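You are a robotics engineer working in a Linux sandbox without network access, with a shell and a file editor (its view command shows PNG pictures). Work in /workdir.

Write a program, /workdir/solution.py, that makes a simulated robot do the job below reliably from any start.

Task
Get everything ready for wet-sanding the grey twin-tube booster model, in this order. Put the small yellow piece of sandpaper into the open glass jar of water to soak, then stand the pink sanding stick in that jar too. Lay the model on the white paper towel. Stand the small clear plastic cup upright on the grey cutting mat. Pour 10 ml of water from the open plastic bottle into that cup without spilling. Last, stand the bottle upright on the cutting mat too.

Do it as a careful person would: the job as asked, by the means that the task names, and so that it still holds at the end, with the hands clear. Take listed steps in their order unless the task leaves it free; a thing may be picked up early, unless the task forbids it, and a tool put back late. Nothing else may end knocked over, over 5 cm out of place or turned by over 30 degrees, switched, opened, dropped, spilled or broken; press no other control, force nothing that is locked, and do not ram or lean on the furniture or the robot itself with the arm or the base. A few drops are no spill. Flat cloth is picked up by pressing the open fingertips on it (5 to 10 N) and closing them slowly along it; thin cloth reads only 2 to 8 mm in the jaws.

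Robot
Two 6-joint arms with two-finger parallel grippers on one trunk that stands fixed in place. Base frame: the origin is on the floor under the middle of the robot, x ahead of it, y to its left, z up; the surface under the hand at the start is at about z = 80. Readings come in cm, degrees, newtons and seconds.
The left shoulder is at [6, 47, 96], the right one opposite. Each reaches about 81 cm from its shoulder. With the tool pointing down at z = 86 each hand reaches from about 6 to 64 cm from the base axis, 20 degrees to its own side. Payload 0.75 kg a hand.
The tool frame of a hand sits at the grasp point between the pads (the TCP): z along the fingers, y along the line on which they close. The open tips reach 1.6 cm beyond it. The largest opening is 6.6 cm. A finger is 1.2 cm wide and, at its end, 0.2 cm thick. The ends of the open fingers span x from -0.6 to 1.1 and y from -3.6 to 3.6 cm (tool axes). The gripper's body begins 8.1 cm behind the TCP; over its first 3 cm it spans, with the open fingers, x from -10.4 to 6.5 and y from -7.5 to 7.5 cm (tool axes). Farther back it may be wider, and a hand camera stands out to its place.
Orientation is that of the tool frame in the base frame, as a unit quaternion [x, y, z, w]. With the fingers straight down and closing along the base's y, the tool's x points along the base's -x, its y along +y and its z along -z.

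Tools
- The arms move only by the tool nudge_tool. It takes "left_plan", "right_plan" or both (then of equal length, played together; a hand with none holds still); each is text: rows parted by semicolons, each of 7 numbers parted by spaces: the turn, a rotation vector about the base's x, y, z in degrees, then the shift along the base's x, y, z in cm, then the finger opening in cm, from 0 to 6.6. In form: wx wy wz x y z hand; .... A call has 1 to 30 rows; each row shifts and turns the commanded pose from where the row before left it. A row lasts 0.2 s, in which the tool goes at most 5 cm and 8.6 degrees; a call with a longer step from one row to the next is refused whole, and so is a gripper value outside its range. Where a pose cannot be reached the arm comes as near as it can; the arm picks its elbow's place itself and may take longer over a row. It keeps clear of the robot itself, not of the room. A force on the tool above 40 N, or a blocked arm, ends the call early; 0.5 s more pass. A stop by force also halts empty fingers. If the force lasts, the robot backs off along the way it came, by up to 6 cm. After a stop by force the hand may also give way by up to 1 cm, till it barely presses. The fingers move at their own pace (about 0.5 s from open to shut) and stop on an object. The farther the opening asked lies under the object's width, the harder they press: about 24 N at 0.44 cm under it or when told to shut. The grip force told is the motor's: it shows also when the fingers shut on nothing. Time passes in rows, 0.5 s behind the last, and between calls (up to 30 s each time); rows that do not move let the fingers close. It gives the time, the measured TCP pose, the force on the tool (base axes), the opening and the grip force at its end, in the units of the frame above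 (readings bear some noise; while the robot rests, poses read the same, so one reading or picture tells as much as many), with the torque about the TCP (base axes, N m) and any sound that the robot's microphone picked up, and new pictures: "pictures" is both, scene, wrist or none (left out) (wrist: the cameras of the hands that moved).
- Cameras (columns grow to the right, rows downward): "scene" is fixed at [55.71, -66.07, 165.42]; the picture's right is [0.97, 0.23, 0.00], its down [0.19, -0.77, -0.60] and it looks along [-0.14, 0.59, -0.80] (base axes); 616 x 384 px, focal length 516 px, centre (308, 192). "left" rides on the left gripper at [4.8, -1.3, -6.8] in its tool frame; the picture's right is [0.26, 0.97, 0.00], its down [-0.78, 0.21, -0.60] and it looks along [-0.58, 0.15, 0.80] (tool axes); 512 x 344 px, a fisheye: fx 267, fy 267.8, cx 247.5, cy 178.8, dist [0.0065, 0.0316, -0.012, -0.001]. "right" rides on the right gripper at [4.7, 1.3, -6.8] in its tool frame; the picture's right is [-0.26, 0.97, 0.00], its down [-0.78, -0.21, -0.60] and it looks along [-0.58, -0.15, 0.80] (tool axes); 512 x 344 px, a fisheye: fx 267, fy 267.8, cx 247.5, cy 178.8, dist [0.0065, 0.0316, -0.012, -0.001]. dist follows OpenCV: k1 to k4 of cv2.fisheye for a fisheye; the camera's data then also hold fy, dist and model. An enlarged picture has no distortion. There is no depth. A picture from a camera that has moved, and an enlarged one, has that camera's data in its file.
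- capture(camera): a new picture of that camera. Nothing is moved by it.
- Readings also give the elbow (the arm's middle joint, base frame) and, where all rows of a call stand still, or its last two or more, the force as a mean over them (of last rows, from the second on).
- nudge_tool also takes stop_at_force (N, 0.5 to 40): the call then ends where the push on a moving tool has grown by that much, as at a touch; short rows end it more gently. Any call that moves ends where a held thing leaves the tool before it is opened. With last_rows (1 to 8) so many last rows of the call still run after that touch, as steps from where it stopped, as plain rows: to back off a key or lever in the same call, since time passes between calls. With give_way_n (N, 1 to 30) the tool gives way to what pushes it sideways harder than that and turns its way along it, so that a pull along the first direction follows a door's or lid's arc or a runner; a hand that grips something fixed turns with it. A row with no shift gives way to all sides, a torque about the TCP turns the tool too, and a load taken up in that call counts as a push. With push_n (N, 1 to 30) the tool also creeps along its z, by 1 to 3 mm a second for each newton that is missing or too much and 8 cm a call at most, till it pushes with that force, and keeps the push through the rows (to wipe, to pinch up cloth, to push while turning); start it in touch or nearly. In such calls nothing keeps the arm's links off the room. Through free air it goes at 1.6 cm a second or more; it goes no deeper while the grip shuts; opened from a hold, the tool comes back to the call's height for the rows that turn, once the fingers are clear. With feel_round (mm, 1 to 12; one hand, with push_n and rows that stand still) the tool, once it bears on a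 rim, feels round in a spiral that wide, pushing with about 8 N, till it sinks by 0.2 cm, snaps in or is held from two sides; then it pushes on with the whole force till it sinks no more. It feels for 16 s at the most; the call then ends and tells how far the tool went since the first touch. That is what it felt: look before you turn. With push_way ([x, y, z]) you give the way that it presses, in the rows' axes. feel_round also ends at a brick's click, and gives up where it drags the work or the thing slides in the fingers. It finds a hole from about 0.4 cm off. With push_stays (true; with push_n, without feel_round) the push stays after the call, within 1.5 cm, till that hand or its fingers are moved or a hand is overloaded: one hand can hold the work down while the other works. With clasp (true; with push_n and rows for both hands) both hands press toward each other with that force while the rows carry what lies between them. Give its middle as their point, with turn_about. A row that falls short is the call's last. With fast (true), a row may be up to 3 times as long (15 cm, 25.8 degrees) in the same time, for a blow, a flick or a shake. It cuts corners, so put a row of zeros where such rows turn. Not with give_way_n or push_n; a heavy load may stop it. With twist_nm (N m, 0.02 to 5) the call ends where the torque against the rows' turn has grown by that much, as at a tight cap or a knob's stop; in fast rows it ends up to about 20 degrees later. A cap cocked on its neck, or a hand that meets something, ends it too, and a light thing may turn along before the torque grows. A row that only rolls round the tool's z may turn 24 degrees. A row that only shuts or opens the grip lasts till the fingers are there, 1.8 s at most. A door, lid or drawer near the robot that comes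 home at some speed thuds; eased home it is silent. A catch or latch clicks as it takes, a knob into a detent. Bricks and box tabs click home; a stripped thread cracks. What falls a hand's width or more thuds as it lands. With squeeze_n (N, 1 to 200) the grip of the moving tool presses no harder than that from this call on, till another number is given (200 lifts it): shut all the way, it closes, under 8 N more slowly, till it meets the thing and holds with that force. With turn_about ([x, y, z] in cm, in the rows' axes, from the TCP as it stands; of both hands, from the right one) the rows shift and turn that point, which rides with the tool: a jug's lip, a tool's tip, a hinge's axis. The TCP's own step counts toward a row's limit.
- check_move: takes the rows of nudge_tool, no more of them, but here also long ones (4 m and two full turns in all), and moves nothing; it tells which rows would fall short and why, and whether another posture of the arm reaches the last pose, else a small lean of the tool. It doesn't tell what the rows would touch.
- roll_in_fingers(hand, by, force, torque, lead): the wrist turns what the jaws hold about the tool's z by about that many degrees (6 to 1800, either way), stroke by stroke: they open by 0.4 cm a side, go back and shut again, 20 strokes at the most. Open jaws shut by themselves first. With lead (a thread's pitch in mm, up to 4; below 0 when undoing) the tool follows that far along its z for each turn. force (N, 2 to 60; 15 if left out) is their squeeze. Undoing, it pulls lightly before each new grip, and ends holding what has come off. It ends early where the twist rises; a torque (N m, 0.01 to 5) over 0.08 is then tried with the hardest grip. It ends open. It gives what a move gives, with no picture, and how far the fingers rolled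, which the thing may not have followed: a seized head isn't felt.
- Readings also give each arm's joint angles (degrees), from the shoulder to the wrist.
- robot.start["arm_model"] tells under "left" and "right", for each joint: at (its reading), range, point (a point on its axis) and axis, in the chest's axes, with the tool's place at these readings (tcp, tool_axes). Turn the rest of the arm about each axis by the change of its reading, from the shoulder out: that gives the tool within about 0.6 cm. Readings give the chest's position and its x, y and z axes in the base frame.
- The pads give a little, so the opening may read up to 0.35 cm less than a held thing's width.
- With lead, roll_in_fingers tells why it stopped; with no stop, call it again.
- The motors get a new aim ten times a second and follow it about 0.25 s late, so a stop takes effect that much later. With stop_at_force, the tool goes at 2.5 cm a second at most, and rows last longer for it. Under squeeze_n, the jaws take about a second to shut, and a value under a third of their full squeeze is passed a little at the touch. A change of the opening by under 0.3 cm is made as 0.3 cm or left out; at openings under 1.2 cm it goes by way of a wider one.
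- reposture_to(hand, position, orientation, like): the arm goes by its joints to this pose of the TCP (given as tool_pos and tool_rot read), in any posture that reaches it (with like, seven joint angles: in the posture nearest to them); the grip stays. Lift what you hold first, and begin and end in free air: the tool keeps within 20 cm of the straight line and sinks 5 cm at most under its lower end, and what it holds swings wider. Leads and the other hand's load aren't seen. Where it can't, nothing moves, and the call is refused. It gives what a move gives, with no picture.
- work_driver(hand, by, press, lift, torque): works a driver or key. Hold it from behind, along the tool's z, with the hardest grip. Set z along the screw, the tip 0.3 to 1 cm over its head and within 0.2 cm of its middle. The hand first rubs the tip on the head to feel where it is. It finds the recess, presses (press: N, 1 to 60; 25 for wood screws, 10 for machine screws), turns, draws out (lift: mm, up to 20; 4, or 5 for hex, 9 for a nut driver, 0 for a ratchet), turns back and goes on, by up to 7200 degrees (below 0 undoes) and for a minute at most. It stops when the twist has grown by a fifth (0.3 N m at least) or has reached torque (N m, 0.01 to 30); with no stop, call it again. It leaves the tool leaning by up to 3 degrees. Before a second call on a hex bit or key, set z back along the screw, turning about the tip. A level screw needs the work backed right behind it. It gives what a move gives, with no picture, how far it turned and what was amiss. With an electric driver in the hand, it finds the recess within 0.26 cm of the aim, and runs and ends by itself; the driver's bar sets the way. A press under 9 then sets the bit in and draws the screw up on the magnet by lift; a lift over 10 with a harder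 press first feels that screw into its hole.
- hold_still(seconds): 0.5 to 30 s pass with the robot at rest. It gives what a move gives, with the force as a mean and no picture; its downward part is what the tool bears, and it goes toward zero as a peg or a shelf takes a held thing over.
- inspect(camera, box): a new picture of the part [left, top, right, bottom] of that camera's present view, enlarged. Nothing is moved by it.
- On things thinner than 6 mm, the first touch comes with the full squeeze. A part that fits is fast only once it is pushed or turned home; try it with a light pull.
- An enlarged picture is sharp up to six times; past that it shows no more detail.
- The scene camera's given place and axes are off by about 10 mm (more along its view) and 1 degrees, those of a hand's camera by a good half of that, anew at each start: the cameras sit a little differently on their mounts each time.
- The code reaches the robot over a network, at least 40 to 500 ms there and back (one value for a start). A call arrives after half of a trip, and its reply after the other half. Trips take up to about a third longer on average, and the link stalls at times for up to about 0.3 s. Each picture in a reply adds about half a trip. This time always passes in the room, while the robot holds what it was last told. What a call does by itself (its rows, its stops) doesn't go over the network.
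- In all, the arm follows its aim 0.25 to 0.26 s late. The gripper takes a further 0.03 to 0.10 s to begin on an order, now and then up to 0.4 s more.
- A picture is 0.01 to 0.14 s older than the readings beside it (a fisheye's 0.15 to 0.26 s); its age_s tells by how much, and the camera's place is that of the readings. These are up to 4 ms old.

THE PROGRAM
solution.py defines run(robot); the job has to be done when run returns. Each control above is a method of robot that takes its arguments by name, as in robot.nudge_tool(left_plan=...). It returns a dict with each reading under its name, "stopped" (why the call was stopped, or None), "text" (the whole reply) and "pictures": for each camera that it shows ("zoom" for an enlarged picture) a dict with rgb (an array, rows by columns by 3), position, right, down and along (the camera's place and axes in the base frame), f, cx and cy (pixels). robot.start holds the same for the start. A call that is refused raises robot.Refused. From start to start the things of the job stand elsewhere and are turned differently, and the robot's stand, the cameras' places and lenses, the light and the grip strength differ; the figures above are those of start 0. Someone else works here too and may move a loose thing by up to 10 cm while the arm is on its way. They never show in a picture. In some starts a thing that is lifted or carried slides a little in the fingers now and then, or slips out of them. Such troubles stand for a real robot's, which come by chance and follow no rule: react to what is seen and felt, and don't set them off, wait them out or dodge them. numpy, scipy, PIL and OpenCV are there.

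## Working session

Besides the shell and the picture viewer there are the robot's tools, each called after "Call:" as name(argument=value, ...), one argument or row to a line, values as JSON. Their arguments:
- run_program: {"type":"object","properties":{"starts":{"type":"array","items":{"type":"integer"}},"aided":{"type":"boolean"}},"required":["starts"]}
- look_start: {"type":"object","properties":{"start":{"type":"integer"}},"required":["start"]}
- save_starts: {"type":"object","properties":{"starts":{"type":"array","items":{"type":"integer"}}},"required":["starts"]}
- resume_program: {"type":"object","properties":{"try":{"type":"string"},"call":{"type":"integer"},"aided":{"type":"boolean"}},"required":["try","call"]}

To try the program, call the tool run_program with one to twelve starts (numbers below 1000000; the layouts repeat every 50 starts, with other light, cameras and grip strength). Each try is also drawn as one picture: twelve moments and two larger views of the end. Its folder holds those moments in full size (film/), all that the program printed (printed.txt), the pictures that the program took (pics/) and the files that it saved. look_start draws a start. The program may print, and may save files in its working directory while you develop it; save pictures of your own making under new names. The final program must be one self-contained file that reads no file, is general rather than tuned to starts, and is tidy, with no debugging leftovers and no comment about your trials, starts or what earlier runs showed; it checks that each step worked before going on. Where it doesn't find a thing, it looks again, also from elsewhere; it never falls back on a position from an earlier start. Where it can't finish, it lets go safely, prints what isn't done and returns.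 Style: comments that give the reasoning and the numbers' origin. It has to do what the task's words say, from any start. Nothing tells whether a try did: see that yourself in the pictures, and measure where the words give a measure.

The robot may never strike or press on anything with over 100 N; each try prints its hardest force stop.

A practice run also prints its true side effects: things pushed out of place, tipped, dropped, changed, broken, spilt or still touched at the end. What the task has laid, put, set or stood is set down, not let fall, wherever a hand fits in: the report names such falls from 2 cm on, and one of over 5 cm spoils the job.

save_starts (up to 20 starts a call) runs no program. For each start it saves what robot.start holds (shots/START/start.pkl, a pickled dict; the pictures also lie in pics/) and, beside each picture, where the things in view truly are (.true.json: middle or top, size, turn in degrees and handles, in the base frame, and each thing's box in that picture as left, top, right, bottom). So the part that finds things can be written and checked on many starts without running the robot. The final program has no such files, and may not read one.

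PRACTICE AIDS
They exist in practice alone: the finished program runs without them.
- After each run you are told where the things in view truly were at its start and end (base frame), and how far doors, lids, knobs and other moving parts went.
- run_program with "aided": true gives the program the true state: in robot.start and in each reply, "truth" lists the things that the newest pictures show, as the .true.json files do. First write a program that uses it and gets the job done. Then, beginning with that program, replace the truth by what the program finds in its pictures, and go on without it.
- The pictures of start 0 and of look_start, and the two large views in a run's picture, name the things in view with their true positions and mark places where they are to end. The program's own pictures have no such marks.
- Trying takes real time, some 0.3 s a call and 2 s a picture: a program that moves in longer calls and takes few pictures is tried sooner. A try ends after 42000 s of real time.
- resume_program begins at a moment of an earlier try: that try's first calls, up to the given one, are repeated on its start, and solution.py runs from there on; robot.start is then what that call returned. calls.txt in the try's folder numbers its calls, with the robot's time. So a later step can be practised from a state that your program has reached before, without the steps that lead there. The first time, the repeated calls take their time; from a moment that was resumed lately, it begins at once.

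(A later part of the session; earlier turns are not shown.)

```bash
cd /workdir; cat src/a_head.py src/b_mat.py src/c_arm.py
```

```text
"""Get the bench ready for wet-sanding the booster model.

Units are cm, degrees and seconds, in the robot's base frame.
"""
import itertools
from dataclasses import dataclass, replace
from functools import partial

import cv2
import numpy as np
from scipy.ndimage import map_coordinates
from scipy.optimize import least_squares
from scipy.spatial import cKDTree
from scipy.spatial.transform import Rotation


def note(tag, **data):
    pass


TRIES = 4  # how often anything is tried before it is given up


class Trouble(Exception):
    """A step did not work out; the message says what was seen or felt."""


# ---------------------------------------------------------------- geometry

X, Y, UP = np.eye(3)
DOWNWARD = np.diag([-1.0, 1.0, -1.0])  # tool axes with the fingers straight down
TABLE = 80.0                           # given height of the bench
MAT_TOP = TABLE + 0.2


def turn(vector):
    """Rotation matrix (or stack of them) from a rotation vector in degrees."""
    return Rotation.from_rotvec(np.asarray(vector, float), degrees=True).as_matrix()


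def turn_vector(matrix):
    return Rotation.from_matrix(matrix).as_rotvec(degrees=True)


def spin(axis, angle):
    """Rotation about coordinate axis 0, 1 or 2; the angle may be an array."""
    a = np.radians(angle)
    i, j = (axis + 1) % 3, (axis + 2) % 3
    matrix = np.zeros(np.shape(a) + (3, 3))
    matrix[..., axis, axis] = 1
    matrix[..., i, i] = matrix[..., j, j] = np.cos(a)
    matrix[..., j, i] = np.sin(a)
    matrix[..., i, j] = -np.sin(a)
    return matrix


def heading(angle):
    """Level unit vector with that azimuth."""
    return spin(2, angle)[..., 0]


def azimuth(vector):
    return np.degrees(np.arctan2(vector[..., 1], vector[..., 0]))


def wrap(angle, period=360):
    return (angle + period / 2) % period - period / 2


def norm(vector):
    return np.linalg.norm(vector, axis=-1)


def unit(vector):
    return vector / (norm(vector)[..., None] + 1e-12)


def at_height(point, z):
    return np.array([point[0], point[1], z], float)


def leaning(toward, lean, roll=0.0):
    """Tool axes with the fingers leaning from the vertical toward an azimuth."""
    return spin(2, toward) @ spin(1, -np.asarray(lean, float)) @ DOWNWARD @ spin(2, roll)


def circle(radius, z, count=48):
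    return heading(np.arange(count) * 360 / count) * radius + UP * z


def combinations(*choices):
    """One array per choice, together running through all their combinations."""
    return np.array(list(itertools.product(*choices)), float).T


@dataclass
class Pose:
    """A frame, or a stack of frames: origin p and axes R (as columns)."""
    p: np.ndarray
    R: np.ndarray

    def __matmul__(self, other):
        return Pose(self.p + (self.R @ other.p[..., None])[..., 0], self.R @ other.R)

    def __getitem__(self, index):
        return Pose(self.p[index], self.R[index])

    def inverse(self):
        back = np.swapaxes(self.R, -1, -2)
        return Pose(-(back @ self.p[..., None])[..., 0], back)

    def place(self, points):
        """Points given in this frame, in the base frame."""
        return points @ np.swapaxes(self.R, -1, -2) + self.p[..., None, :]

    def shifted(self, shift):
        return Pose(self.p + shift, self.R)

    def backed(self, distance):
        """Drawn back along the fingers."""
        return Pose(self.p - self.R[..., 2] * distance, self.R)

    def toward(self, goal, step=1.0, angle_step=3.0):
        """Poses along the straight line to the goal, both ends included."""
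        angle = turn_vector(goal.R @ self.R.T)
        count = int(max(norm(goal.p - self.p) / step, norm(angle) / angle_step)) + 2
        share = np.linspace(0, 1, count)[:, None]
        return Pose(self.p + share * (goal.p - self.p), turn(share * angle) @ self.R)


def small_pose(six):
    """Pose from a rotation vector and a shift."""
    return Pose(np.array(six[3:6], float), turn(six[:3]))


def flat_pose(x, y, z, yaw=0.0):
    x, y, z, yaw = np.broadcast_arrays(x, y, z, yaw)
    return Pose(np.stack([x, y, z], -1).astype(float), spin(2, yaw))


# ---------------------------------------------------------------- pictures

@dataclass
class View:
    """A picture with its lens and the camera's pose (x right, y down, z along)."""
    rgb: np.ndarray
    pose: Pose
    focal: np.ndarray
    centre: np.ndarray
    fisheye: np.ndarray = None

    @classmethod
    def of(cls, picture):
        axes = np.stack([picture[k] for k in ("right", "down", "along")], 1)
        pose = Pose(np.array(picture["position"], float), Rotation.from_matrix(axes).as_matrix())
        focal = np.array([picture["f"], picture.get("fy", picture["f"])])
        return cls(picture["rgb"].astype(np.float32), pose, focal,
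                   np.array([picture["cx"], picture["cy"]]),
                   picture["dist"] if picture.get("model") == "fisheye" else None)

    @property
    def grey(self):
        return cv2.cvtColor(self.rgb, cv2.COLOR_RGB2GRAY)

    def pixel(self, points):
        return self.project((points - self.pose.p) @ self.pose.R)

    def project(self, local):
        across, depth = local[..., :2], local[..., 2:]
        if self.fisheye is None:
            return across / np.maximum(depth, 1e-3) * self.focal + self.centre
        radius = norm(across)[..., None] + 1e-9
        angle = np.minimum(np.arctan2(radius, depth), 1.6)
        bent = angle * np.polyval([*self.fisheye[::-1], 1], angle ** 2)
        return across / radius * bent * self.focal + self.centre

    def inside(self, pixels, border=3):
        size = np.array(self.rgb.shape[1::-1])
        return ((pixels >= border) & (pixels < size - 1 - border)).all(-1)

    def sample(self, image, points):
        """The image at a 2-d array of 3-d points; 0 outside the picture."""
        pixels = np.clip(self.pixel(points), -9, 9999).astype(np.float32)
        return cv2.remap(image, pixels[..., 0], pixels[..., 1], cv2.INTER_LINEAR)

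    def silhouette(self, points):
        """The pixels that a convex body with these points covers."""
        mask = np.zeros(self.rgb.shape[:2], np.uint8)
        if ((points - self.pose.p) @ self.pose.R[:, 2] > 1).all():
            cv2.fillConvexPoly(mask, cv2.convexHull(self.pixel(points).round().astype(np.int32)), 1)
        return mask > 0

    def without(self, things):
        """The picture with these things blanked out."""
        rgb = self.rgb.copy()
        for thing in things:
            rgb[self.silhouette(thing.points)] = np.nan
        return replace(self, rgb=rgb)


def plane_grid(half_x, half_y, cell):
    """Points of a level grid round the origin, indexed [x, y]."""
    xs, ys = (np.arange(-round(h / cell), round(h / cell) + 1) * cell for h in (half_x, half_y))
    return np.stack(np.meshgrid(xs, ys, [0.0], indexing="ij"), -1)[:, :, 0]


def blur(image, sigma):
    return cv2.GaussianBlur(image, (0, 0), sigma)


def peak(values):
    """Fractional index and height of each row's largest inner value."""
    j = values[:, 1:-1].argmax(1) + 1
    before, top, after = (values[np.arange(len(j)), j + k] for k in (-1, 0, 1))
    return j + np.clip((before - after) / np.minimum(2 * (before - 2 * top + after), -1e-6), -0.5, 0.5), top


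def crossings(view, points, normals, tangents):
    """For points on outlines: pixel, direction across the outline there, pixels per cm that way."""
    pixels = view.pixel(points)
    along = unit(view.pixel(points + 0.02 * tangents) - pixels)
    across = along[:, ::-1] * [1, -1]
    scale = ((view.pixel(points + 0.02 * normals) - pixels) * across).sum(1) / 0.02
    return pixels, across * np.where(scale < 0, -1, 1)[:, None], np.abs(scale)


def profiles(image, pixels, across, offsets, width=1.5):
    """The image across each outline point at these pixel offsets, averaged a little along it."""
    spots = pixels[:, None] + offsets[..., None] * across[:, None]
    along = (across[:, ::-1] * [1, -1])[:, None]
    return sum(map_coordinates(image, np.moveaxis(spots + k * along, -1, 0)[::-1], order=1, mode="nearest")
               for k in (-width, 0, width)) / 3


# ---------------------------------------------------------------- the mat as a ruler

INCH = 2.54
MAT_HALF = np.array([16.55, 24.2])  # the "18 x 12" mat with its margins, measured
FINGER_GREY = 45                    # the robot is darker than this, the mat is lighter


def mat_marks():
    """Points on the mat's print, their normals (toward the lighter side) and which are thin lines.

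    The print is an inch grid with concentric squares of 2, 4, 6 and 8 inches in the middle.
    """
    marks = []
    for normal in (X, -X, Y, -Y):
        along = np.cross(UP, normal)
        for half, sign in ((1, 1), (2, -1), (3, 1), (4, -1)):
            marks += [((normal * half + along * t) * INCH, normal * sign, 0)
                      for t in np.arange(0.25 - half, half, 0.5)]
        reach, length = abs(normal[:2] @ MAT_HALF), abs(along[:2] @ MAT_HALF) - 1.6
        marks += [(normal * reach + along * t, normal, 0) for t in np.arange(-length, length, 1.5)]
    for normal, along, lines, length in ((X, Y, 5, 8), (Y, X, 8, 5)):
        marks += [((normal * i + along * t) * INCH, normal, 1) for i in range(-lines, lines + 1)
                  for t in np.arange(0.25 - length, length, 0.5) if max(abs(i), abs(t)) > 4.1]
    points, normals, thin = map(np.array, zip(*marks))
    return points, normals, thin.astype(bool)


MAT_POINTS, MAT_NORMALS, MAT_THIN = mat_marks()


def mat_is_light(points):
    """Where the squares' print, or the bench round the mat, is light."""
    ring = np.abs(points[..., :2]).max(-1) / INCH
    return ((ring < 4) & (ring % 2 > 1)) | (np.abs(points[..., :2]) > MAT_HALF).any(-1)


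def match_mat(view, guess, reach, yaws):
    """The mat's rough pose in this view, by matching its light and dark areas."""
    cell = 0.5
    pattern = mat_is_light(plane_grid(18, 26, cell)).astype(np.float32)
    pattern -= blur(pattern, 6)
    grid, grey, found = plane_grid(18 + reach, 26 + reach, cell), view.grey, []
    for yaw in yaws:
        frame = guess @ flat_pose(0, 0, 0, yaw)
        top = view.sample(grey, grid @ frame.R.T + frame.p)
        seen = (top > FINGER_GREY + 10).astype(np.float32)
        top = (top - blur(top * seen, 6) / (blur(seen, 6) + 1e-3)) * seen
        score = cv2.matchTemplate(top, pattern, cv2.TM_CCORR)
        i, j = np.unravel_index(score.argmax(), score.shape)
        found.append((score.max(), frame @ flat_pose(i * cell - reach, j * cell - reach, 0)))
    return max(found, key=lambda item: item[0])[1]


@dataclass
class MatSight:
    """Marks of the mat found in one picture."""
    view: View          # posed in the mat's frame
    points: np.ndarray
    pixels: np.ndarray
    across: np.ndarray
    share: float        # of the marks with an edge nearby, how many fit

    def misfit(self, camera):
        """Pixel distances from the marks, were the camera at this pose in the mat's frame."""
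        return ((replace(self.view, pose=camera).pixel(self.points) - self.pixels) * self.across).sum(1)

    @property
    def good(self):
        return len(self.points) > 130 and self.share > 0.8


def sight_mat(view, mat, reaches=(1.5, 1.2, 1.0, 0.6, 0.4, 0.25, 0.2)):
    """Fit the camera's pose to the print, searching less and less far (cm) round each mark."""
    view, grey = replace(view, pose=mat.inverse() @ view.pose), view.grey
    for reach in reaches:
        pixels, across, scale = crossings(view, MAT_POINTS, MAT_NORMALS, np.cross(MAT_NORMALS, UP))
        # The grid lines repeat each inch, so they only count once the search is shorter than half that.
        used = view.inside(pixels) & (~MAT_THIN | ((reach < 1.1) & (scale > 3)))
        span = np.maximum(reach * scale[used], 2.5)[:, None]
        offsets = np.linspace(-1, 1, 41) * span
        far_in, near_in, on, near_out, far_out = (
            profiles(grey, pixels[used], across[used], offsets + k) for k in (-2.2, -1.2, 0, 1.2, 2.2))
        line = (2 * on - far_in - far_out) * (np.abs(far_in - far_out) < 25)
        step = (near_out - near_in) * (np.minimum(near_in, far_in) > FINGER_GREY - 10)
        index, height = peak(np.where(MAT_THIN[used, None], line, step))
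        found = pixels[used] + across[used] * (index[:, None] / 20 - 1) * span
        clear = height > 12
        sight = MatSight(view, MAT_POINTS[used][clear], found[clear], across[used][clear], 0.0)
        if clear.sum() < 30:
            return sight
        fit = least_squares(lambda x: sight.misfit(view.pose @ small_pose(x)), np.zeros(6), loss="cauchy",
                            f_scale=max(0.4, 0.15 * np.median(span)), max_nfev=15)
        view = replace(view, pose=view.pose @ small_pose(fit.x))
    fits = np.abs(fit.fun) < 0.7
    return MatSight(view, sight.points[fits], sight.pixels[fits], sight.across[fits], fits.mean())


def seek_mat(view, mat):
    """As sight_mat, for a camera whose pose may be off by several centimetres and degrees."""
    level = unit(np.cross(mat.p - view.pose.p, UP))
    for nod in (0, -3, 3, -6, 6):
        nodded = replace(view, pose=Pose(view.pose.p, turn(nod * level) @ view.pose.R))
        sight = sight_mat(nodded, match_mat(nodded, mat, 10, range(-9, 10, 3)))
        if sight.good:
            break
    return sight


def find_mat(views):
    """The mat's pose, from whichever picture shows it best."""
    found = []
    for view in views:
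        # Searched: any turn, within 30 cm of the middle of the arms' reach ahead.
        rough = match_mat(view, flat_pose(55, 0, MAT_TOP), 30, np.arange(-90, 90, 5))
        sight = sight_mat(view, rough)
        if sight.good:
            found.append((len(sight.points), rough))
    if not found:
        raise Trouble("the cutting mat is not to be seen")
    return max(found, key=lambda item: item[0])[1]


# ---------------------------------------------------------------- one arm

JOINTS = [0, 1, 3, 4, 5, 6]  # the third of the seven read joints is fixed
WIDE_OPEN = 6.6
TIP = 1.6  # the fingertips' reach beyond the TCP
# A finger's cross-sections, measured on pictures of the hand: tool z, the inner and the outer face
# from the pad's plane, least and greatest x.
FINGER = np.array([[-6, 0.5, 2.8, -3.2, 3.0], [-4, 0.5, 2.5, -2.2, 2.4], [-2, 0.1, 1.7, -1.4, 1.7],
                   [0, 0.0, 0.9, -0.5, 1.2], [TIP, 0.0, 0.2, 0.0, 0.8]])
# The boxes behind the fingers, likewise: the rail, the block on its side, the camera, the wrist.
HAND_BOXES = [[(-3.3, 3), (-7.5, 7.5), (-10.8, -7)], [(-11.2, -4), (-2.4, 2.4), (-13.7, -9.5)],
              [(4, 6.5), (-2.6, 2.6), (-9.3, -7)], [(-2.6, 2.6), (-2.6, 2.6), (-22, -11)]]
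FOREARM_RADIUS = 3.5


def box_points(ranges, spacing=2.0):
    return combinations(*(np.linspace(a, b, int((b - a) / spacing) + 2) for a, b in ranges)).T


def finger_points(opening):
    heights = np.linspace(-6, TIP, 9)
    sections = np.array([np.interp(heights, FINGER[:, 0], column) for column in FINGER.T]).T
    return np.array([(x, side * (opening / 2 + y), z) for z, inner, outer, low, high in sections
                     for side in (-1, 1) for y in (inner, outer) for x in (low, (low + high) / 2, high)])


HAND_POINTS = np.vstack([box_points(box) for box in HAND_BOXES])


class Arm:
    """Kinematics, calibration and motion of one arm.

    Joint angles here are the true ones (reading plus calibrated offset), with the left arm's mirrored
    signs undone: waist, shoulder, elbow, forearm roll, wrist bend, tool roll.
    """

    def __init__(self, robot, side):
        self.robot, self.side = robot, side
        model = robot.start["arm_model"][side]
        self.outward = 1 if side == "left" else -1
        self.signs = np.array([-self.outward, 1, 1, -self.outward, 1, -self.outward])
        shoulder, elbow, wrist = np.array(model["point"])[[1, 3, 5]]
        self.shoulder = shoulder + np.round(robot.start["chest position"], 1)
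        self.lengths = norm(np.diff([shoulder, elbow, wrist, model["tcp"]], axis=0))
        self.crook = np.degrees(np.arccos(unit(elbow - shoulder)[2])) - model["at"][1]
        self.limits = np.array(model["range"])[JOINTS]
        self.offsets = np.zeros(6)  # true joint angles less their readings
        self.mount = np.zeros(6)    # the hand camera's true pose in its given one
        self.extra_lead = np.zeros((2, 6))  # learnt on the way, see leads()
        self.opening = WIDE_OPEN
        self.held = None            # the thing in the fingers, posed in the tool frame
        self.read(robot.start)
        self.aim = self.q - self.offsets
        self.lens = View.of(robot.start["pictures"][side])
        self.camera = self.read_pose.inverse() @ self.lens.pose  # in the tool frame
        self.unhidden = np.ones(self.lens.rgb.shape[:2], np.uint8)  # the pixels that open fingers leave free
        fingers = finger_points(WIDE_OPEN)
        for finger in (fingers[fingers[:, 1] < 0], fingers[fingers[:, 1] > 0]):
            pixels = self.lens.pixel(self.read_pose.place(finger)).round().astype(np.int32)
            cv2.fillConvexPoly(self.unhidden, cv2.convexHull(pixels), 0)

    # -- kinematics

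    def links(self, q):
        """Elbow, wrist and tool pose for joint angles (or a stack of them)."""
        waist = spin(2, q[..., 0])
        upper, fore = waist @ spin(1, q[..., 1] + self.crook), waist @ spin(1, q[..., 1] + q[..., 2])
        axes = fore @ spin(2, q[..., 3]) @ spin(1, q[..., 4]) @ spin(2, q[..., 5])
        elbow = self.shoulder + self.lengths[0] * upper[..., 2]
        wrist = elbow + self.lengths[1] * fore[..., 2]
        return elbow, wrist, Pose(wrist + self.lengths[2] * axes[..., 2], axes)

    def tool(self, q):
        return self.links(q)[2]

    def solve(self, pose):
        """Joint angles for a tool pose (or a stack), elbow up and wrist bend positive; NaN out of reach."""
        upper, fore, hand = self.lengths
        wrist = pose.p - hand * pose.R[..., 2] - self.shoulder
        cosine = (norm(wrist) ** 2 - upper ** 2 - fore ** 2) / (2 * upper * fore)
        bend = np.arccos(np.where(np.abs(cosine) <= 1, cosine, np.nan))
        rise = (np.arctan2(norm(wrist[..., :2]), wrist[..., 2])
                - np.arctan2(fore * np.sin(bend), upper + fore * np.cos(bend)))
        waist, pitch, shoulder = azimuth(wrist), np.degrees(rise + bend), np.degrees(rise) - self.crook
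        rest = np.swapaxes(spin(2, waist) @ spin(1, pitch), -1, -2) @ pose.R
        return np.stack([waist, shoulder, pitch - shoulder, azimuth(rest[..., 2]),
                         np.degrees(np.arccos(np.clip(rest[..., 2, 2], -1, 1))),
                         np.degrees(np.arctan2(rest[..., 2, 1], -rest[..., 2, 0]))], -1)

    def ease(self, q):
        """Degrees to the nearest joint limit, stretched elbow or straight wrist; below 0 is no use.

        Near the last two, small tool moves need big joint moves and friction reads as a large force.
        """
        room = np.minimum(q - self.limits[:, 0], self.limits[:, 1] - q).min(-1) - 12
        return np.nan_to_num(np.minimum(room, np.minimum(q[..., 2] - self.crook - 26, q[..., 4] - 11)), nan=-99)

    def body(self, q):
        """Points on the hand behind the fingers and on the forearm's underside and flanks."""
        elbow, wrist, tool = self.links(q)
        spine = elbow[..., None, :] + np.linspace(0.2, 1, 9)[:, None] * (wrist - elbow)[..., None, :]
        aside = unit(np.cross(wrist - elbow, UP))[..., None, :]
        return np.concatenate([tool.place(HAND_POINTS)]
                              + [spine + FOREARM_RADIUS * way for way in (aside, -aside, -UP)], -2)

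    def outline(self, q):
        """Points on hand, fingers, forearm and load, for one posture or a stack."""
        tool = self.tool(q)
        parts = [self.body(q), tool.place(finger_points(WIDE_OPEN))]
        return np.concatenate(parts + ([tool.place(self.held.points)] if self.held else []), -2)

    def sees(self, poses, points):
        """For each tool pose, the share of the points that its camera would show."""
        pixels = self.lens.project((poses @ self.camera).inverse().place(points))
        return cv2.remap(self.unhidden, pixels.astype(np.float32), None, cv2.INTER_NEAREST).mean(1)

    # -- readings

    def read(self, reply):
        self.read_q = np.array(reply[self.side + "_joint angles"])[JOINTS] * self.signs
        self.read_pose = Pose(np.array(reply[self.side + "_tool_pos"]),
                              Rotation.from_quat(reply[self.side + "_tool_rot"]).as_matrix())
        self.width = reply[self.side + "_gripper_width"]
        self.time = reply["time"]

    def correction(self, read_q, offsets):
        """The rigid move from where the hand is read to where it truly is."""
        return self.tool(read_q + offsets) @ self.tool(read_q).inverse()

    @property
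    def pose(self):
        return self.correction(self.read_q, self.offsets) @ self.read_pose

    @property
    def hold(self):
        """The tool's pose in the frame of the thing that it holds."""
        return self.held.pose.inverse()

    @property
    def load(self):
        """The held thing, posed in the base frame."""
        return self.held.at(self.pose @ self.held.pose)

    @property
    def q(self):
        """True joint angles. They are read to 0.1 degrees only; the finer tool position trims them."""
        trim = np.linalg.lstsq(self.jacobian(self.read_q)[:3], self.read_pose.p - self.tool(self.read_q).p,
                               rcond=None)[0]
        return self.read_q + self.offsets + trim

    def jacobian(self, q):
        """Tool shift (cm) and turn (degrees) for one degree of each joint."""
        here, there = self.tool(q), self.tool(q + 0.01 * np.eye(6))
        return np.hstack([there.p - here.p, turn_vector(there.R @ here.R.T)]).T / 0.01

    def true_view(self, view, read_q=None):
        """A picture of the hand camera, posed as the calibration says."""
        correction = self.correction(self.read_q if read_q is None else read_q, self.offsets)
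        return replace(view, pose=correction @ view.pose @ small_pose(self.mount))

    # -- motion

    def send(self, aims, **options):
        """Play these joint aims, one a row, as the tool steps that nudge_tool takes."""
        poses = self.tool(np.vstack([self.aim, aims]))
        rows = []
        for k in range(len(aims)):
            step = np.r_[turn_vector(poses.R[k + 1] @ poses.R[k].T), poses.p[k + 1] - poses.p[k]]
            parts = int(max(norm(step[:3]) / 8.4, norm(step[3:]) / 4.9)) + 1  # a row's limits
            rows += [" ".join(f"{v:.4f}" for v in (*step / parts, self.opening))] * parts
        calls = -(-len(rows) // 30)
        for chunk in np.array_split(rows, calls):
            reply = self.robot.nudge_tool(**{self.side + "_plan": "; ".join(chunk)}, **options)
            self.read(reply)
            if reply["stopped"]:
                self.aim = self.q - self.offsets
                raise Trouble(f"the {self.side} arm was stopped: {reply['stopped']}")
        self.aim = aims[-1]
        return reply

    def leads(self, q):
        """How far the aim must lead each joint to move it down (first row) or up its scale.

        Measured over many moves. Friction grows with the load, so lifting the shoulder takes a lead in
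        proportion to the hand's reach, while in lowering it friction and weight cancel.
        """
        _, wrist, tool = self.links(q)
        reach = norm(((wrist + tool.p) / 2 - self.shoulder)[:2])
        return self.extra_lead + [[-0.2, -0.053 * reach, -1.05, -0.25, -0.3, -0.25],
                                  [0.2, 0.0, 0.25, 0.25, 0.25, 0.25]]

    def follow(self, path, pace=1.0, free=True, **options):
        """Move along a path of joint angles, leading each joint by its dead band.

        At pace 1 a row goes 3 cm or 6 degrees. In free air the miss at the end corrects the leads, but by
        no more than friction varies: a hand that was held up would wind them up without end.
        """
        start, each = self.q, np.arange(6)
        path = np.vstack([start, path[1:]])
        shifts = norm(np.diff(self.tool(path).p, axis=0))
        clock = np.r_[0, np.cumsum(np.maximum(shifts / 3, np.abs(np.diff(path, axis=0)).max(1) / 6) + 1e-6)]
        # Set off and arrive gently, so that water does not slop and nothing overshoots.
        share = np.linspace(0, 1, int(1.4 * clock[-1] / pace) + 2)
        share -= 0.1 * np.sin(2 * np.pi * share)
        wanted = np.stack([np.interp(share * clock[-1], clock, joint) for joint in path.T], 1)
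        lead, stuck, aims = self.aim - (start - self.offsets), start, []
        moved, rising = np.zeros(6, bool), np.zeros(6, int)
        for q in wanted[1:]:
            moves = np.abs(q - stuck) > 0.05
            moved, rising = moved | moves, np.where(moves, q > stuck, rising)
            stuck = np.where(moves, q, stuck)
            aims.append(q - self.offsets + np.where(moved, self.leads(q)[rising, each], lead))
        reply = self.send(np.array(aims), **options)
        if free:
            self.extra_lead[rising, each] += 0.5 * np.clip(wanted[-1] - self.q, -1.0, 1.0) * moved
            self.extra_lead = np.clip(self.extra_lead, -0.7, 0.7)
        return reply

    def line(self, goal, pace=1.0, **options):
        """Move the tool straight to a pose."""
        path = self.solve(self.pose.toward(goal))
        if np.isnan(path).any() or np.abs(np.diff(path, axis=0)).max() > 25:
            raise Trouble(f"the {self.side} arm cannot go straight on from here")
        return self.follow(path, pace, **options)

    def settle(self, goal, within=0.1, tries=6):
        """Trim the tool onto a pose that it is already near; the miss that remains is returned."""
        for _ in range(tries):
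            if norm(goal.p - self.pose.p) < within and norm(turn_vector(goal.R @ self.pose.R.T)) < 12 * within:
                break
            self.line(goal)
        return norm(goal.p - self.pose.p)

    def grip(self, opening, rows=3, **options):
        self.opening = opening
        self.send(np.tile(self.aim, (rows, 1)), **options)
        return self.width

    def reposture(self, q):
        """Go to a posture by the joints. That also makes the commanded pose known exactly."""
        aim = q - self.offsets
        goal = self.tool(aim)
        like = np.zeros(7)
        like[JOINTS] = aim * self.signs
        try:
            self.read(self.robot.reposture_to(hand=self.side, position=goal.p.tolist(), like=like.tolist(),
                                              orientation=Rotation.from_matrix(goal.R).as_quat().tolist()))
        except self.robot.Refused as refusal:
            raise Trouble(f"the {self.side} arm cannot change its posture: {refusal}") from refusal
        self.aim = aim

    def rest(self, **options):
        """Let the arm come to rest, as a picture lags the readings."""
        return self.send(self.aim[None], **options)

    def picture(self):
        return View.of(self.rest(pictures="wrist")["pictures"][self.side])
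```

```bash
cd /workdir; cat src/d_sight.py src/e_things.py src/f_bench.py
```

```text
# ---------------------------------------------------------------- outlines in pictures

# Mixes of log red, green and blue. Their change across an edge depends neither on the light's colour nor
# on its strength.
LIGHT = np.array([1, 1, 1]) / 3
TINT = np.array([-1, 0.5, 0.5])  # water is blue-green, most of all at its edge
YELLOW = np.array([1, 0, -1])
PINK = np.array([1, -2, 1])


def channel(view, colour, sigma):
    return blur(np.log(view.rgb + 8) @ colour.astype(np.float32), max(sigma, 0.6))


def soften(change):
    return change / np.sqrt(1 + change * change)


def without_blue(view):
    """The picture with all that is deep blue blanked out, as the bottle's ring and cap would pass for water."""
    blue = channel(view, -YELLOW, 0)
    return replace(view, rgb=np.where((blue > np.nanmedian(blue) + 0.6)[..., None], np.nan, view.rgb))


@dataclass
class Edge:
    """Points on an outline, their outward normals, and the colour change that counts as clear there.

    A "step" has more of the colour inside than outside, a "faint" one just that much more, a "line" of some
    width more than on both sides, and "any" is a step of either sign. Two weights are for the light bench and
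    for the dark mat behind it. With a thickness, the face toward the camera is meant. An edge of a round thing
    is given as it looks from the thing's x.
    """
    points: np.ndarray
    normals: np.ndarray
    colour: np.ndarray
    style: str = "step"
    weight: tuple = 1.0
    width: float = 0.0
    thickness: float = 0.0
    round: bool = False

    def agreement(self, view, poses, gap):
        """From -1 to 1 for each pose: how well the picture shows this edge, sampled that far (cm) to either side."""
        local = view.pose.inverse() @ poses
        if self.round:
            local = local @ flat_pose(0, 0, 0, azimuth(local.inverse().p))
        sight = local[len(poses.p) // 2].inverse().p - self.points
        points = self.points + np.outer(np.sign(sight[:, 2]), UP) * self.thickness / 2
        across, along = self.normals, np.cross(self.normals, UP)
        if self.style in ("line", "any"):  # these look the same from the side as from above
            across = unit(np.cross(along, sight))
        across, along = (gap + self.width / 2) * across, 2 * gap * along
        stencil = [-across, across] + {"line": [0 * across], "any": [along - across, along + across]}.get(self.style, [])
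        image = channel(view, self.colour, 0.6 * gap * view.focal[0] / np.median(norm(local.place(points[:1]))))
        answers = []
        for some in np.array_split(np.arange(len(poses.p)), 1 + len(poses.p) // 4000):
            pixels = np.clip(view.project(local[some].place(np.vstack(points + np.array(stencil)))), -9, 9999)
            values = cv2.remap(image, pixels.astype(np.float32), None, cv2.INTER_LINEAR, borderValue=np.nan)
            answers.append(np.nan_to_num(self.answer(*np.split(values, len(stencil), 1))).mean(1))
        return np.concatenate(answers)

    def answer(self, inner, outer, *more):
        step = inner - outer
        if self.style == "faint":
            return step * np.exp((1 - step * step) / 2)
        if self.style == "line":
            return (soften(more[0] - inner) + soften(more[0] - outer)) / 2
        if self.style == "any":  # a true edge changes across and not along; texture does both
            return soften(np.abs(step + more[0] - more[1]) / 2 - np.abs(inner + outer - more[0] - more[1]) / 2)
        return soften(step)


def ring_edge(radius, z, *args, angles=range(0, 360, 12), **options):
    outward = heading(np.array(angles))
    return Edge(radius * outward + np.multiply.outer(z, UP), outward, *args, round=True, **options)


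def side_edges(x, y, z, count, *args, **options):
    """The two edges at y and -y, each reaching from -x to x."""
    along, side = combinations(np.linspace(-x, x, count), (-1, 1))
    return Edge(np.c_[along, side * y, np.full(len(side), z)], np.outer(side, Y), *args, **options)


def end_edges(*args, **options):
    edge = side_edges(*args, **options)
    return replace(edge, points=edge.points[:, [1, 0, 2]], normals=edge.normals[:, [1, 0, 2]])


def box_outline(length, width, z, *args, **options):
    return [side_edges(0.45 * length, width / 2, z, 10, *args, **options),
            end_edges(0.3 * width, length / 2, z, 4, *args, weight=0.6, **options)]


def water_outline(radius, z, **options):
    return [ring_edge(radius, z, TINT / 0.03, **options), ring_edge(radius, z, -LIGHT / 0.08, weight=0.6, **options)]


def evidence(views, outline, poses, gap):
    """How well the views show the outline at each pose. One view gives about 0 by chance and 1 at best.

    They add up as squares, so one clear view counts for more than several vague ones. Of the views from one
    place only the best counts.
    """
    scores, middles = {}, poses.place(outline[0].points.mean(0)[None])[:, 0]
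    weights = np.array([np.broadcast_to(edge.weight, 2) for edge in outline])
    for view in views:
        best = scores.setdefault(tuple(view.pose.p.round(1)), np.zeros(len(middles)))
        shown = view.inside(view.pixel(middles), -40)
        if shown.any():
            parts = [edge.agreement(view, poses[shown], gap) for edge in outline]
            best[shown] = np.maximum(best[shown], ((weights / weights.sum(0)).T @ parts).max(0))
    return np.sqrt(sum((score ** 2 for score in scores.values()), np.zeros(len(middles))))


def fit_outline(views, outline, place, tried, steps, gaps, peaks=1):
    """The numbers for which place(*numbers) fits the outline best, and the evidence there.

    From the best few of the tried numbers it climbs on ever finer grids. The steps are the changes of each
    number that move the outline by about a centimetre.
    """
    tried, steps, found = np.atleast_2d(np.array(tried, float)), np.array(steps, float), []
    pattern = combinations(*[(-2, -1, 0, 1, 2) if step else (0,) for step in steps]).T
    worth = evidence(views, outline, place(*tried.T), gaps[0])
    for _ in range(peaks):
        best = tried[worth.argmax()]
        worth[(np.abs(tried - best) <= 2 * steps).all(1)] = -1
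        for gap in gaps:
            for _ in range(3):
                near = best + pattern * steps * 0.6 * gap
                scores = evidence(views, outline, place(*near.T), gap)
                k = (scores - 1e-4 * norm(pattern)).argmax()
                best = near[k]
                if np.abs(pattern[k]).max() < 2:
                    break
        found.append((best, scores[k]))
    return max(found, key=lambda item: item[1])


# ---------------------------------------------------------------- the things

@dataclass
class Thing:
    """A box, or a round thing with that profile (heights, radii). Its frame is at the middle of its foot."""
    name: str
    size: tuple
    profile: tuple = None
    outline: list = None
    sure: float = 0.45  # the evidence for its outline from which on it counts as seen
    pose: Pose = None

    def at(self, pose):
        return replace(self, pose=pose)

    @property
    def height(self):
        return self.size[2]

    @property
    def middle(self):
        return self.pose.p + self.pose.R[:, 2] * self.height / 2

    def sight(self, view):
        """The direction in which a camera sees its outline."""
        return unit(self.pose.place(self.outline[0].points).mean(0) - view.pose.p)

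    @property
    def turning(self):
        """The turn that moves its outline by about a centimetre; 0 if it is round."""
        return 0 if self.profile else np.degrees(2.4 / self.size[0])

    def distance(self, points):
        half = np.array(self.size) / 2
        local = np.abs((points - self.middle) @ self.pose.R)
        beyond = (np.stack([norm(local[..., :2]), local[..., 2]], -1) - half[1:]) if self.profile else local - half
        return norm(np.maximum(beyond, 0)) + np.minimum(beyond.max(-1), 0)

    @property
    def points(self):
        """Points all over it, in the frame that its pose is given in."""
        length, width, height = self.size
        if self.profile:
            heights = np.linspace(0, height, int(height / 2) + 2)
            local = np.vstack([np.zeros(3)] + [circle(np.interp(z, *self.profile), z, 10) for z in heights])
        else:
            local = box_points([(-length / 2, length / 2), (-width / 2, width / 2), (0, height)])
        return self.pose.place(local)

    def strayed(self, other):
        """How far its farthest point lies from where the other sighting has it."""
        return norm(self.points - other.points).max()


# All sizes were measured on the things themselves. The colour changes that count as clear are about a third
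# of those that they show against the bench.
JAR_MOUTH = 2.5     # inner radius
JAR_FLOOR = 0.45    # thickness
JAR_WATER = 3.9
TUBE_RADIUS = 1.5
TUBE_OFFSET = 2.22  # from the model's middle line to either tube's axis
TUBE_HEIGHT = 1.6   # of the axes; one end rests on its wider skirt
RING = np.array([0, 0, 15.2])  # middle of the blue ring that the cap left on the bottle's neck
LIP = np.array([1.3, 0, 16.3])  # where water leaves a bottle that is tilted toward its x
LABEL_TOP = 9.8
CUP_INSIDE = ((0, 3.8), (1.44, 2.15))  # heights and inner radii


def cup_outline(level):
    """Of the water in the cup the far edge shows best. The wall shows as a dark line, inside the rim at the sides
    and under it in front. Against the mat the rim itself is a light line.
    """
    front = np.arange(-120, 121, 10)
    return water_outline(np.interp(level, *CUP_INSIDE), level, angles=range(80, 281, 10)) + [
        ring_edge(2.12, np.interp(np.abs(front), (25, 80), (3.15, 3.77)), -LIGHT / 0.12, "line", (1.6, 0.5), 0.2,
                  angles=front),
        ring_edge(2.32, 3.8, LIGHT / 0.12, "line", (0, 2.2), 0.12)]


PAPER = Thing("sandpaper", (4.8, 3.3, 0.5), None, box_outline(4.8, 3.3, 0.15, YELLOW / 0.35), 0.55)
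FOLDED_PAPER = Thing(PAPER.name, (4.8, 2.4, 1.0), None, box_outline(4.8, 1.9, 0.4, YELLOW / 0.35), 0.4)
STICK = Thing("sanding stick", (14.0, 1.9, 0.8), None, box_outline(14.0, 1.9, 0.4, PINK / 0.1, thickness=0.8), 0.5)
# The towel is always a tenth lighter than the bench and a hundredth greener; most other edges are far stronger.
TOWEL = Thing("paper towel", (28.0, 15.5, 0.3), None, box_outline(28.0, 15.5, 0.1, LIGHT / 0.09, "faint")
              + box_outline(28.0, 15.5, 0.1, -PINK / 0.02, "faint"), 0.45)
# Seen somewhat from the side, as it always is, a tube looks a little wider than it is. The gap is in shadow.
# On the towel the tubes hardly differ in lightness from their own shadow, but they are bluer.
MODEL = Thing("model", (22.2, 7.5, 3.3), None, [
    side_edges(9.5, TUBE_OFFSET + 1.04 * TUBE_RADIUS, TUBE_HEIGHT, 10, LIGHT / 0.12, "any", (0.4, 1)),
    side_edges(9.5, TUBE_OFFSET + 1.04 * TUBE_RADIUS, TUBE_HEIGHT, 10, -YELLOW / 0.02, weight=(1, 0.3)),
    side_edges(9.5, TUBE_OFFSET - 1.04 * TUBE_RADIUS, TUBE_HEIGHT, 10, -LIGHT / 0.25, weight=(0.7, 1.5)),
    side_edges(9.5, TUBE_OFFSET - 1.04 * TUBE_RADIUS, TUBE_HEIGHT, 10, YELLOW / 0.02, weight=(0.7, 0.3)),
    end_edges(TUBE_OFFSET, 11.1, TUBE_HEIGHT + 1.4, 2, LIGHT / 0.2, "any", (0.3, 0.6)),
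    end_edges(TUBE_OFFSET, 11.1, TUBE_HEIGHT + 1.4, 2, -YELLOW / 0.02, weight=(0.4, 0.1))], 0.48)
JAR = Thing("jar", (6.0, 6.0, 7.4), ((0, 6.1, 6.6, 7.4), (3.0, 3.0, 2.75, 2.75)),
            water_outline(2.8, JAR_WATER) + [ring_edge(2.62, 7.35, TINT / 0.015, "line", 0.6, 0.3)], 0.5)
CUP = Thing("cup", (4.6, 4.6, 3.8), ((0, 3.8), (1.6, 2.3)), cup_outline(1.27), 0.45)  # it has some water in it already
BOTTLE = Thing("bottle", (6.2, 6.2, 16.3), ((0, 10.5, 14.5, 16.3), (3.1, 3.1, 1.4, 1.4)),
               [ring_edge(1.5, RING[2], -YELLOW / 0.25, "line", width=0.4)], 0.5)
ARM_BASE = Thing("arm base", (20.0, 20.0, 20.0), ((0, 20), (10, 10)))
STAND = Thing("robot's stand", (60.0, 120.0, 3.4), pose=flat_pose(-10.7, 0, TABLE))  # it is higher than the bench


def paper_in_water(view, jar):
    """The points in the jar at which a picture from above shows sandpaper, and whether it has sunk.

    Dry it is about 1.0 yellower than the bench, under the blue-green water only 0.45. Its gritty side is 0.9
    darker than the bench, the water 0.3.
    """
    grid = jar.pose.p + 1.5 * UP + plane_grid(2.6, 2.6, 0.2)
    yellow, light = channel(view, YELLOW, 1.5), channel(view, LIGHT, 1.5)
    yellow = view.sample(yellow - np.median(yellow), grid)
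    dark = view.sample(np.percentile(light, 80) - light, grid) * (view.sample(view.grey, grid) > FINGER_GREY)
    paper = ((yellow > 0.27) | (dark > 0.75)) & (jar.distance(grid) < -0.4)
    return grid[paper], (paper & (yellow > 0.68)).sum() < 0.3 * paper.sum()


def cup_content(view, cup):
    """The cup's level and its millilitres, from the far half of the water's edge, and how clearly that shows (0 to 1)."""
    levels = np.arange(0.6, 3.5, 0.02)
    outward = heading(azimuth(cup.pose.p - view.pose.p) + np.arange(-70, 71, 4))
    edge = cup.pose.p + np.interp(levels, *CUP_INSIDE)[:, None, None] * outward + levels[:, None, None] * UP
    tint = channel(without_blue(view), TINT / 0.03, 0.05 * view.focal[0] / norm(cup.middle - view.pose.p))
    steps = view.sample(tint, edge - 0.09 * outward) - view.sample(tint, edge + 0.09 * outward)
    score = (np.nan_to_num(soften(steps)) * view.inside(view.pixel(edge), 12)).mean(1)
    # The score's top is flat and grainy, so its middle is taken.
    weight = np.maximum(score - 0.7 * score.max(), 1e-9) * (np.abs(levels - levels[score.argmax()]) < 0.35)
    level = weight @ levels / weight.sum()
    bottom, top = np.interp([0, level], *CUP_INSIDE)
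    return level, np.pi * level * (bottom ** 2 + bottom * top + top ** 2) / 3, score.max()


# ---------------------------------------------------------------- robot and bench together

# Looks at the mat that between them tell all joint offsets apart (picked for the least variance):
# waist turn from the mat's direction, reach, the fingers' azimuth from the arm's, their lean, roll.
CALIBRATION_LOOKS = [(-12, 48, 40, 20, 100), (12, 58, 40, 40, 100), (12, 58, 0, 40, 60),
                     (12, 38, -40, 40, -100), (0, 58, -40, 40, -150), (-12, 58, 40, 40, -20)]
BENCH, SCENE = "bench", "scene"
CLUTTER = 1.4       # the small tools that lie about are no higher than this
IMPOSSIBLE = -8     # worths below this mark what cannot be done
HIGH = TABLE + 25  # at this tool height the whole hand clears the 16 cm bottle, even uncalibrated


def best_option(comfort, cost):
    """Index and worth of the best option."""
    worth = np.where(comfort > 0, comfort - cost, IMPOSSIBLE - 1)
    return worth.argmax(), worth.max()


def clearance(bodies, obstacle):
    """For each body in a stack (all as points), its distance from the obstacle; infinite beyond 6 cm."""
    return cKDTree(obstacle.reshape(-1, 3)).query(bodies, distance_upper_bound=6)[0].min(1)


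class Bench:
    def __init__(self, robot):
        self.robot = robot
        self.left, self.right = self.arms = Arm(robot, "left"), Arm(robot, "right")
        self.scene = View.of(robot.start["pictures"]["scene"])
        self.things = {}  # by name, where each was last seen or set down
        self.mat = find_mat([View.of(picture) for picture in robot.start["pictures"].values()])

    def other(self, arm):
        return self.right if arm is self.left else self.left

    def parked(self, arm):
        """A posture high up at the arm's own side, out of everything's way."""
        return arm.solve(Pose(np.array([18, 33 * arm.outward, HIGH + 11]), leaning(-56 * arm.outward, 30)))

    # -- calibration

    def calibrate(self):
        """Find the joint offsets, the cameras' true poses and the mat's, from pictures of the mat."""
        for arm in self.arms:
            arm.reposture(arm.solve(self.raised(arm, arm.pose, HIGH + 3)))
            arm.follow([arm.q, self.parked(arm)], pace=1.3)
        looks = []
        for arm in self.arms:
            inward, to_mat = -arm.outward, azimuth(self.mat.p - arm.shoulder)
            for waist, reach, aside, lean, roll in CALIBRATION_LOOKS:
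                toward = to_mat + inward * waist
                pose = Pose(at_height(arm.shoulder, HIGH) + reach * heading(toward),
                            leaning(toward + inward * aside, lean, inward * roll))
                arm.follow([arm.q, arm.solve(pose)], pace=1.3)
                view = arm.picture()
                looks.append([arm, arm.read_q, view, seek_mat(view, self.mat)])
            arm.follow([arm.q, self.parked(arm)], pace=1.3)
        # What the first fit tells helps to make out the mat in the pictures that were left.
        for _ in range(2):
            self.fit_arms([look for look in looks if look[3].good])
            for look in looks:
                if not look[3].good:
                    look[3] = seek_mat(look[0].true_view(look[2], look[1]), self.mat)
        error = self.fit_arms([look for look in looks if look[3].good])
        counts = [sum(look[0] is arm and look[3].good for look in looks) for arm in self.arms]
        print(f"calibrated on {counts[0]} + {counts[1]} pictures, to {error:.2f} px")
        if min(counts) < 4 or error > 1.5:
            raise Trouble("the pictures of the mat were not good enough to calibrate the arms")
        self.fit_scene_camera()

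    def fit_arms(self, looks):
        start = np.r_[self.mat.p[:2], MAT_TOP, azimuth(self.mat.R[:, 0])]
        # Spreads as given: a few degrees a joint, half a degree and half a cm at a camera's mount.
        spread = np.r_[[2.5] * 6, [0.55] * 6, [2.5] * 6, [0.55] * 6, 5, 5, 0.1, 5]

        def misfit(x):
            from_base, parts = flat_pose(*start + x[24:]).inverse(), [x / spread]
            for arm, read_q, view, sight in looks:
                own = x[:12] if arm is self.left else x[12:24]
                parts.append(sight.misfit(from_base @ arm.correction(read_q, own[:6]) @ view.pose
                                          @ small_pose(own[6:])) / 2)
            return np.concatenate(parts)

        fit = least_squares(misfit, np.zeros(28))
        self.left.offsets, self.left.mount, self.right.offsets, self.right.mount = fit.x[:24].reshape(4, 6)
        self.mat = flat_pose(*start + fit.x[24:])
        return 2 * np.sqrt(np.sum(fit.fun[28:] ** 2) / max(len(fit.fun) - 28, 1))

    def fit_scene_camera(self):
        """Its given pose is 1 cm and 1 degree off. If it does not see the mat well, it is done without."""
        picture = self.robot.capture(camera="scene")["pictures"]["scene"]
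        rough = seek_mat(View.of(picture), self.mat)
        if not rough.good:
            self.scene = None
            return
        self.scene = replace(self.scene, pose=self.mat @ rough.view.pose)
        sights = [sight_mat(half, self.mat, (0.3, 0.15)) for side in (-1, 1)
                  for half in self.close_ups(self.mat.p + side * 11 * self.mat.R[:, 1], 15, [SCENE])]
        fit = least_squares(lambda x: np.concatenate([s.misfit(rough.view.pose @ small_pose(x))
                                                      for s in sights + [rough]]), np.zeros(6))
        self.scene = replace(self.scene, pose=self.mat @ rough.view.pose @ small_pose(fit.x))

    # -- pictures

    def close_ups(self, point, radius, cameras):
        """Enlarged pictures of a ball round a point, from those of these cameras that have it in view."""
        views = []
        for camera in cameras:
            whole = self.scene if camera is SCENE else replace(camera.lens, pose=camera.pose @ camera.camera)
            if whole is None or not whole.inside(whole.pixel(point), -15):
                continue
            sight = unit(point - whole.pose.p)
            across = unit(np.cross(whole.pose.R.T[:2], sight))
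            pixels, size = whole.pixel(point + radius * np.vstack([across, -across])), whole.rgb.shape[1::-1]
            low, high = np.clip(pixels.min(0), 0, size), np.clip(pixels.max(0), 0, size)
            if (high - low).min() >= 16:
                reply = self.robot.inspect(camera="scene" if camera is SCENE else camera.side,
                                           box=[int(v) for v in (*low, *high)])
                view = View.of(reply["pictures"]["zoom"])
                views.append(replace(view, pose=whole.pose) if camera is SCENE else camera.true_view(view))
        return views

    def viewpoint(self, arm, points, slant, preference=None, sweep=()):
        """A posture from which the arm's camera sees these points from above, aimed at the first; or None.

        The line of sight is to lie about that far from the vertical. preference(bearing) gives the cost of each
        azimuth of the camera from there. Arm and line of sight keep clear of the other arm, also in the postures
        of its sweep.
        """
        way, lean, roll, ahead, distance = combinations(range(0, 360, 15), range(0, 61, 10), range(0, 360, 20),
                                                        (18, 32, 46), (22, 27, 33))
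        axes = leaning(way, lean, roll)
        sight = (axes @ spin(1, -ahead))[..., 2]  # the camera looks toward the tool's -x
        poses = Pose(points[0] - distance[:, None] * sight - axes @ arm.camera.p, axes)
        postures = arm.solve(poses)
        cost = (np.abs(np.degrees(np.arccos(-sight[:, 2])) - slant) / 25 + (distance - 22) / 40
                + 3 * (1 - arm.sees(poses, points)) + np.abs(postures - arm.q).max(1) / 400
                + (preference(azimuth(-sight)) if preference else 0))
        some = np.argsort(np.where(arm.ease(postures) > 3, cost, np.inf))[:1500]
        comfort = self.comfort(arm, [(poses[some], WIDE_OPEN, None, ())])
        other, free = self.other(arm), comfort > 0
        others, tried = np.array([other.q, *sweep]), some[free]
        lines = points[0] - (distance[:, None] * sight)[tried, None] * np.linspace(0.2, 1, 12)[:, None]
        gaps = np.minimum(clearance(arm.outline(postures[tried]), other.outline(others)) - 2.5,
                          clearance(lines, other.body(others)) - 1.5)
        comfort[free] = np.minimum(comfort[free], gaps / 3)
        k, worth = best_option(comfort, cost[some])
        return postures[some[k]] if worth > IMPOSSIBLE else None

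    # -- keeping clear

    def room(self, arm, q, opening, load=None, handled=()):
        """Least distance from the arm and its load (points in the tool frame) to the bench and all on it.

        Fingers and load may touch what is named as handled.
        """
        tool = arm.tool(q)
        front, back = tool.place(finger_points(opening)), arm.body(q)
        if load is not None:
            front = np.concatenate([front, tool.place(load)], -2)
        both = np.concatenate([front, back], -2)
        gaps = [(back if BENCH in handled else both)[..., 2].min(-1) - TABLE - CLUTTER + 1]
        gaps += [thing.distance(back if name in handled else both).min(-1) for name, thing in self.things.items()]
        gaps += [part.distance(both).min(-1) for part in (STAND, ARM_BASE.at(flat_pose(*arm.shoulder[:2], TABLE)))]
        return np.min(gaps, 0)

    def comfort(self, arm, stages):
        """For stacks of tool poses that are to follow each other: 1 where all have room and reach to spare,
        0 or less where one touches or cannot be reached. A stage is (poses, opening, load, handled).
        """
        postures = [arm.solve(stage[0]) for stage in stages]
        score = np.min([arm.ease(q) for q in postures], 0) / 10
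        score[(np.abs(np.diff(postures, axis=0)) > 70).any((0, 2))] = -1  # a joint would have to go right round
        for q, (_, opening, load, handled) in zip(postures, stages):
            for some in np.array_split(np.flatnonzero(score > 0), 1 + len(score) // 500):
                room = self.room(arm, q[some], opening, load, handled)
                score[some] = np.minimum(score[some], (room - 0.2) / 1.8)
        return np.minimum(score, 1)

    def raised(self, arm, pose, height):
        """The pose lifted to a height, and drawn toward the shoulder as far as the reach asks."""
        if height <= pose.p[2]:
            return pose
        inward = unit(at_height(arm.shoulder - pose.p, 0))
        for draw in range(0, 30, 2):
            lifted = Pose(at_height(pose.p, height) + draw * inward, pose.R)
            if arm.ease(arm.solve(lifted)) > min(2, arm.ease(arm.solve(pose)) - 1):
                break
        return lifted

    def route(self, arm, start, goal, lowest, upright=False):
        """The lowest way up, across and down (as joint angles) that keeps a margin to everything."""
        ends = [arm.tool(start), arm.tool(goal)]
        best, other = (-np.inf, None), self.other(arm).outline(self.other(arm).q)
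        for height in np.arange(max(lowest, min(end.p[2] for end in ends)), HIGH + 20, 3):
            up, over = (self.raised(arm, end, height) for end in ends)
            rise, descent = arm.solve(ends[0].toward(up, 1.5)), arm.solve(over.toward(ends[1], 1.5))
            across = arm.solve(up.toward(over, 1.5)) if upright else np.linspace(rise[-1], descent[0], 30)
            path = np.vstack([rise, across, descent])
            ease = arm.ease(path)
            if ease.min() < min(0, ease[0], ease[-1]) - 3 or np.abs(np.diff(path, axis=0)).max() > 20:
                continue
            # The arm cuts corners by a centimetre or two; near the ends it goes slowly and needs less.
            room = np.minimum(self.room(arm, path, arm.opening, arm.held and arm.held.points),
                              clearance(arm.outline(path), other) - 1.5)
            gone = np.r_[0, np.cumsum(norm(np.diff(arm.tool(path).p, axis=0)))]
            margin = np.minimum(np.minimum(room[0] + 0.12 * gone, room[-1] + 0.12 * (gone[-1] - gone)) - 0.4, 2.5)
            spare = (room - margin).min()
            if spare >= 0:
                return path
            best = max(best, (spare, path) if room.min() > 0.3 else best, key=lambda item: item[0])
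        return best[1]

    def travel(self, arm, goal, lowest=HIGH - 3, upright=False, pace=1.2):
        path = self.route(arm, arm.q, arm.solve(goal) if isinstance(goal, Pose) else goal, lowest, upright)
        if path is None:
            raise Trouble(f"the {arm.side} arm has no free way")
        arm.follow(path, pace)

    def park(self, arm):
        if np.abs(arm.q - self.parked(arm)).max() > 5:
            self.travel(arm, self.parked(arm), pace=1.4)
            arm.extra_lead /= 2  # it was learnt in another posture

    def park_both(self):
        for arm in self.arms:
            self.park(arm)
```

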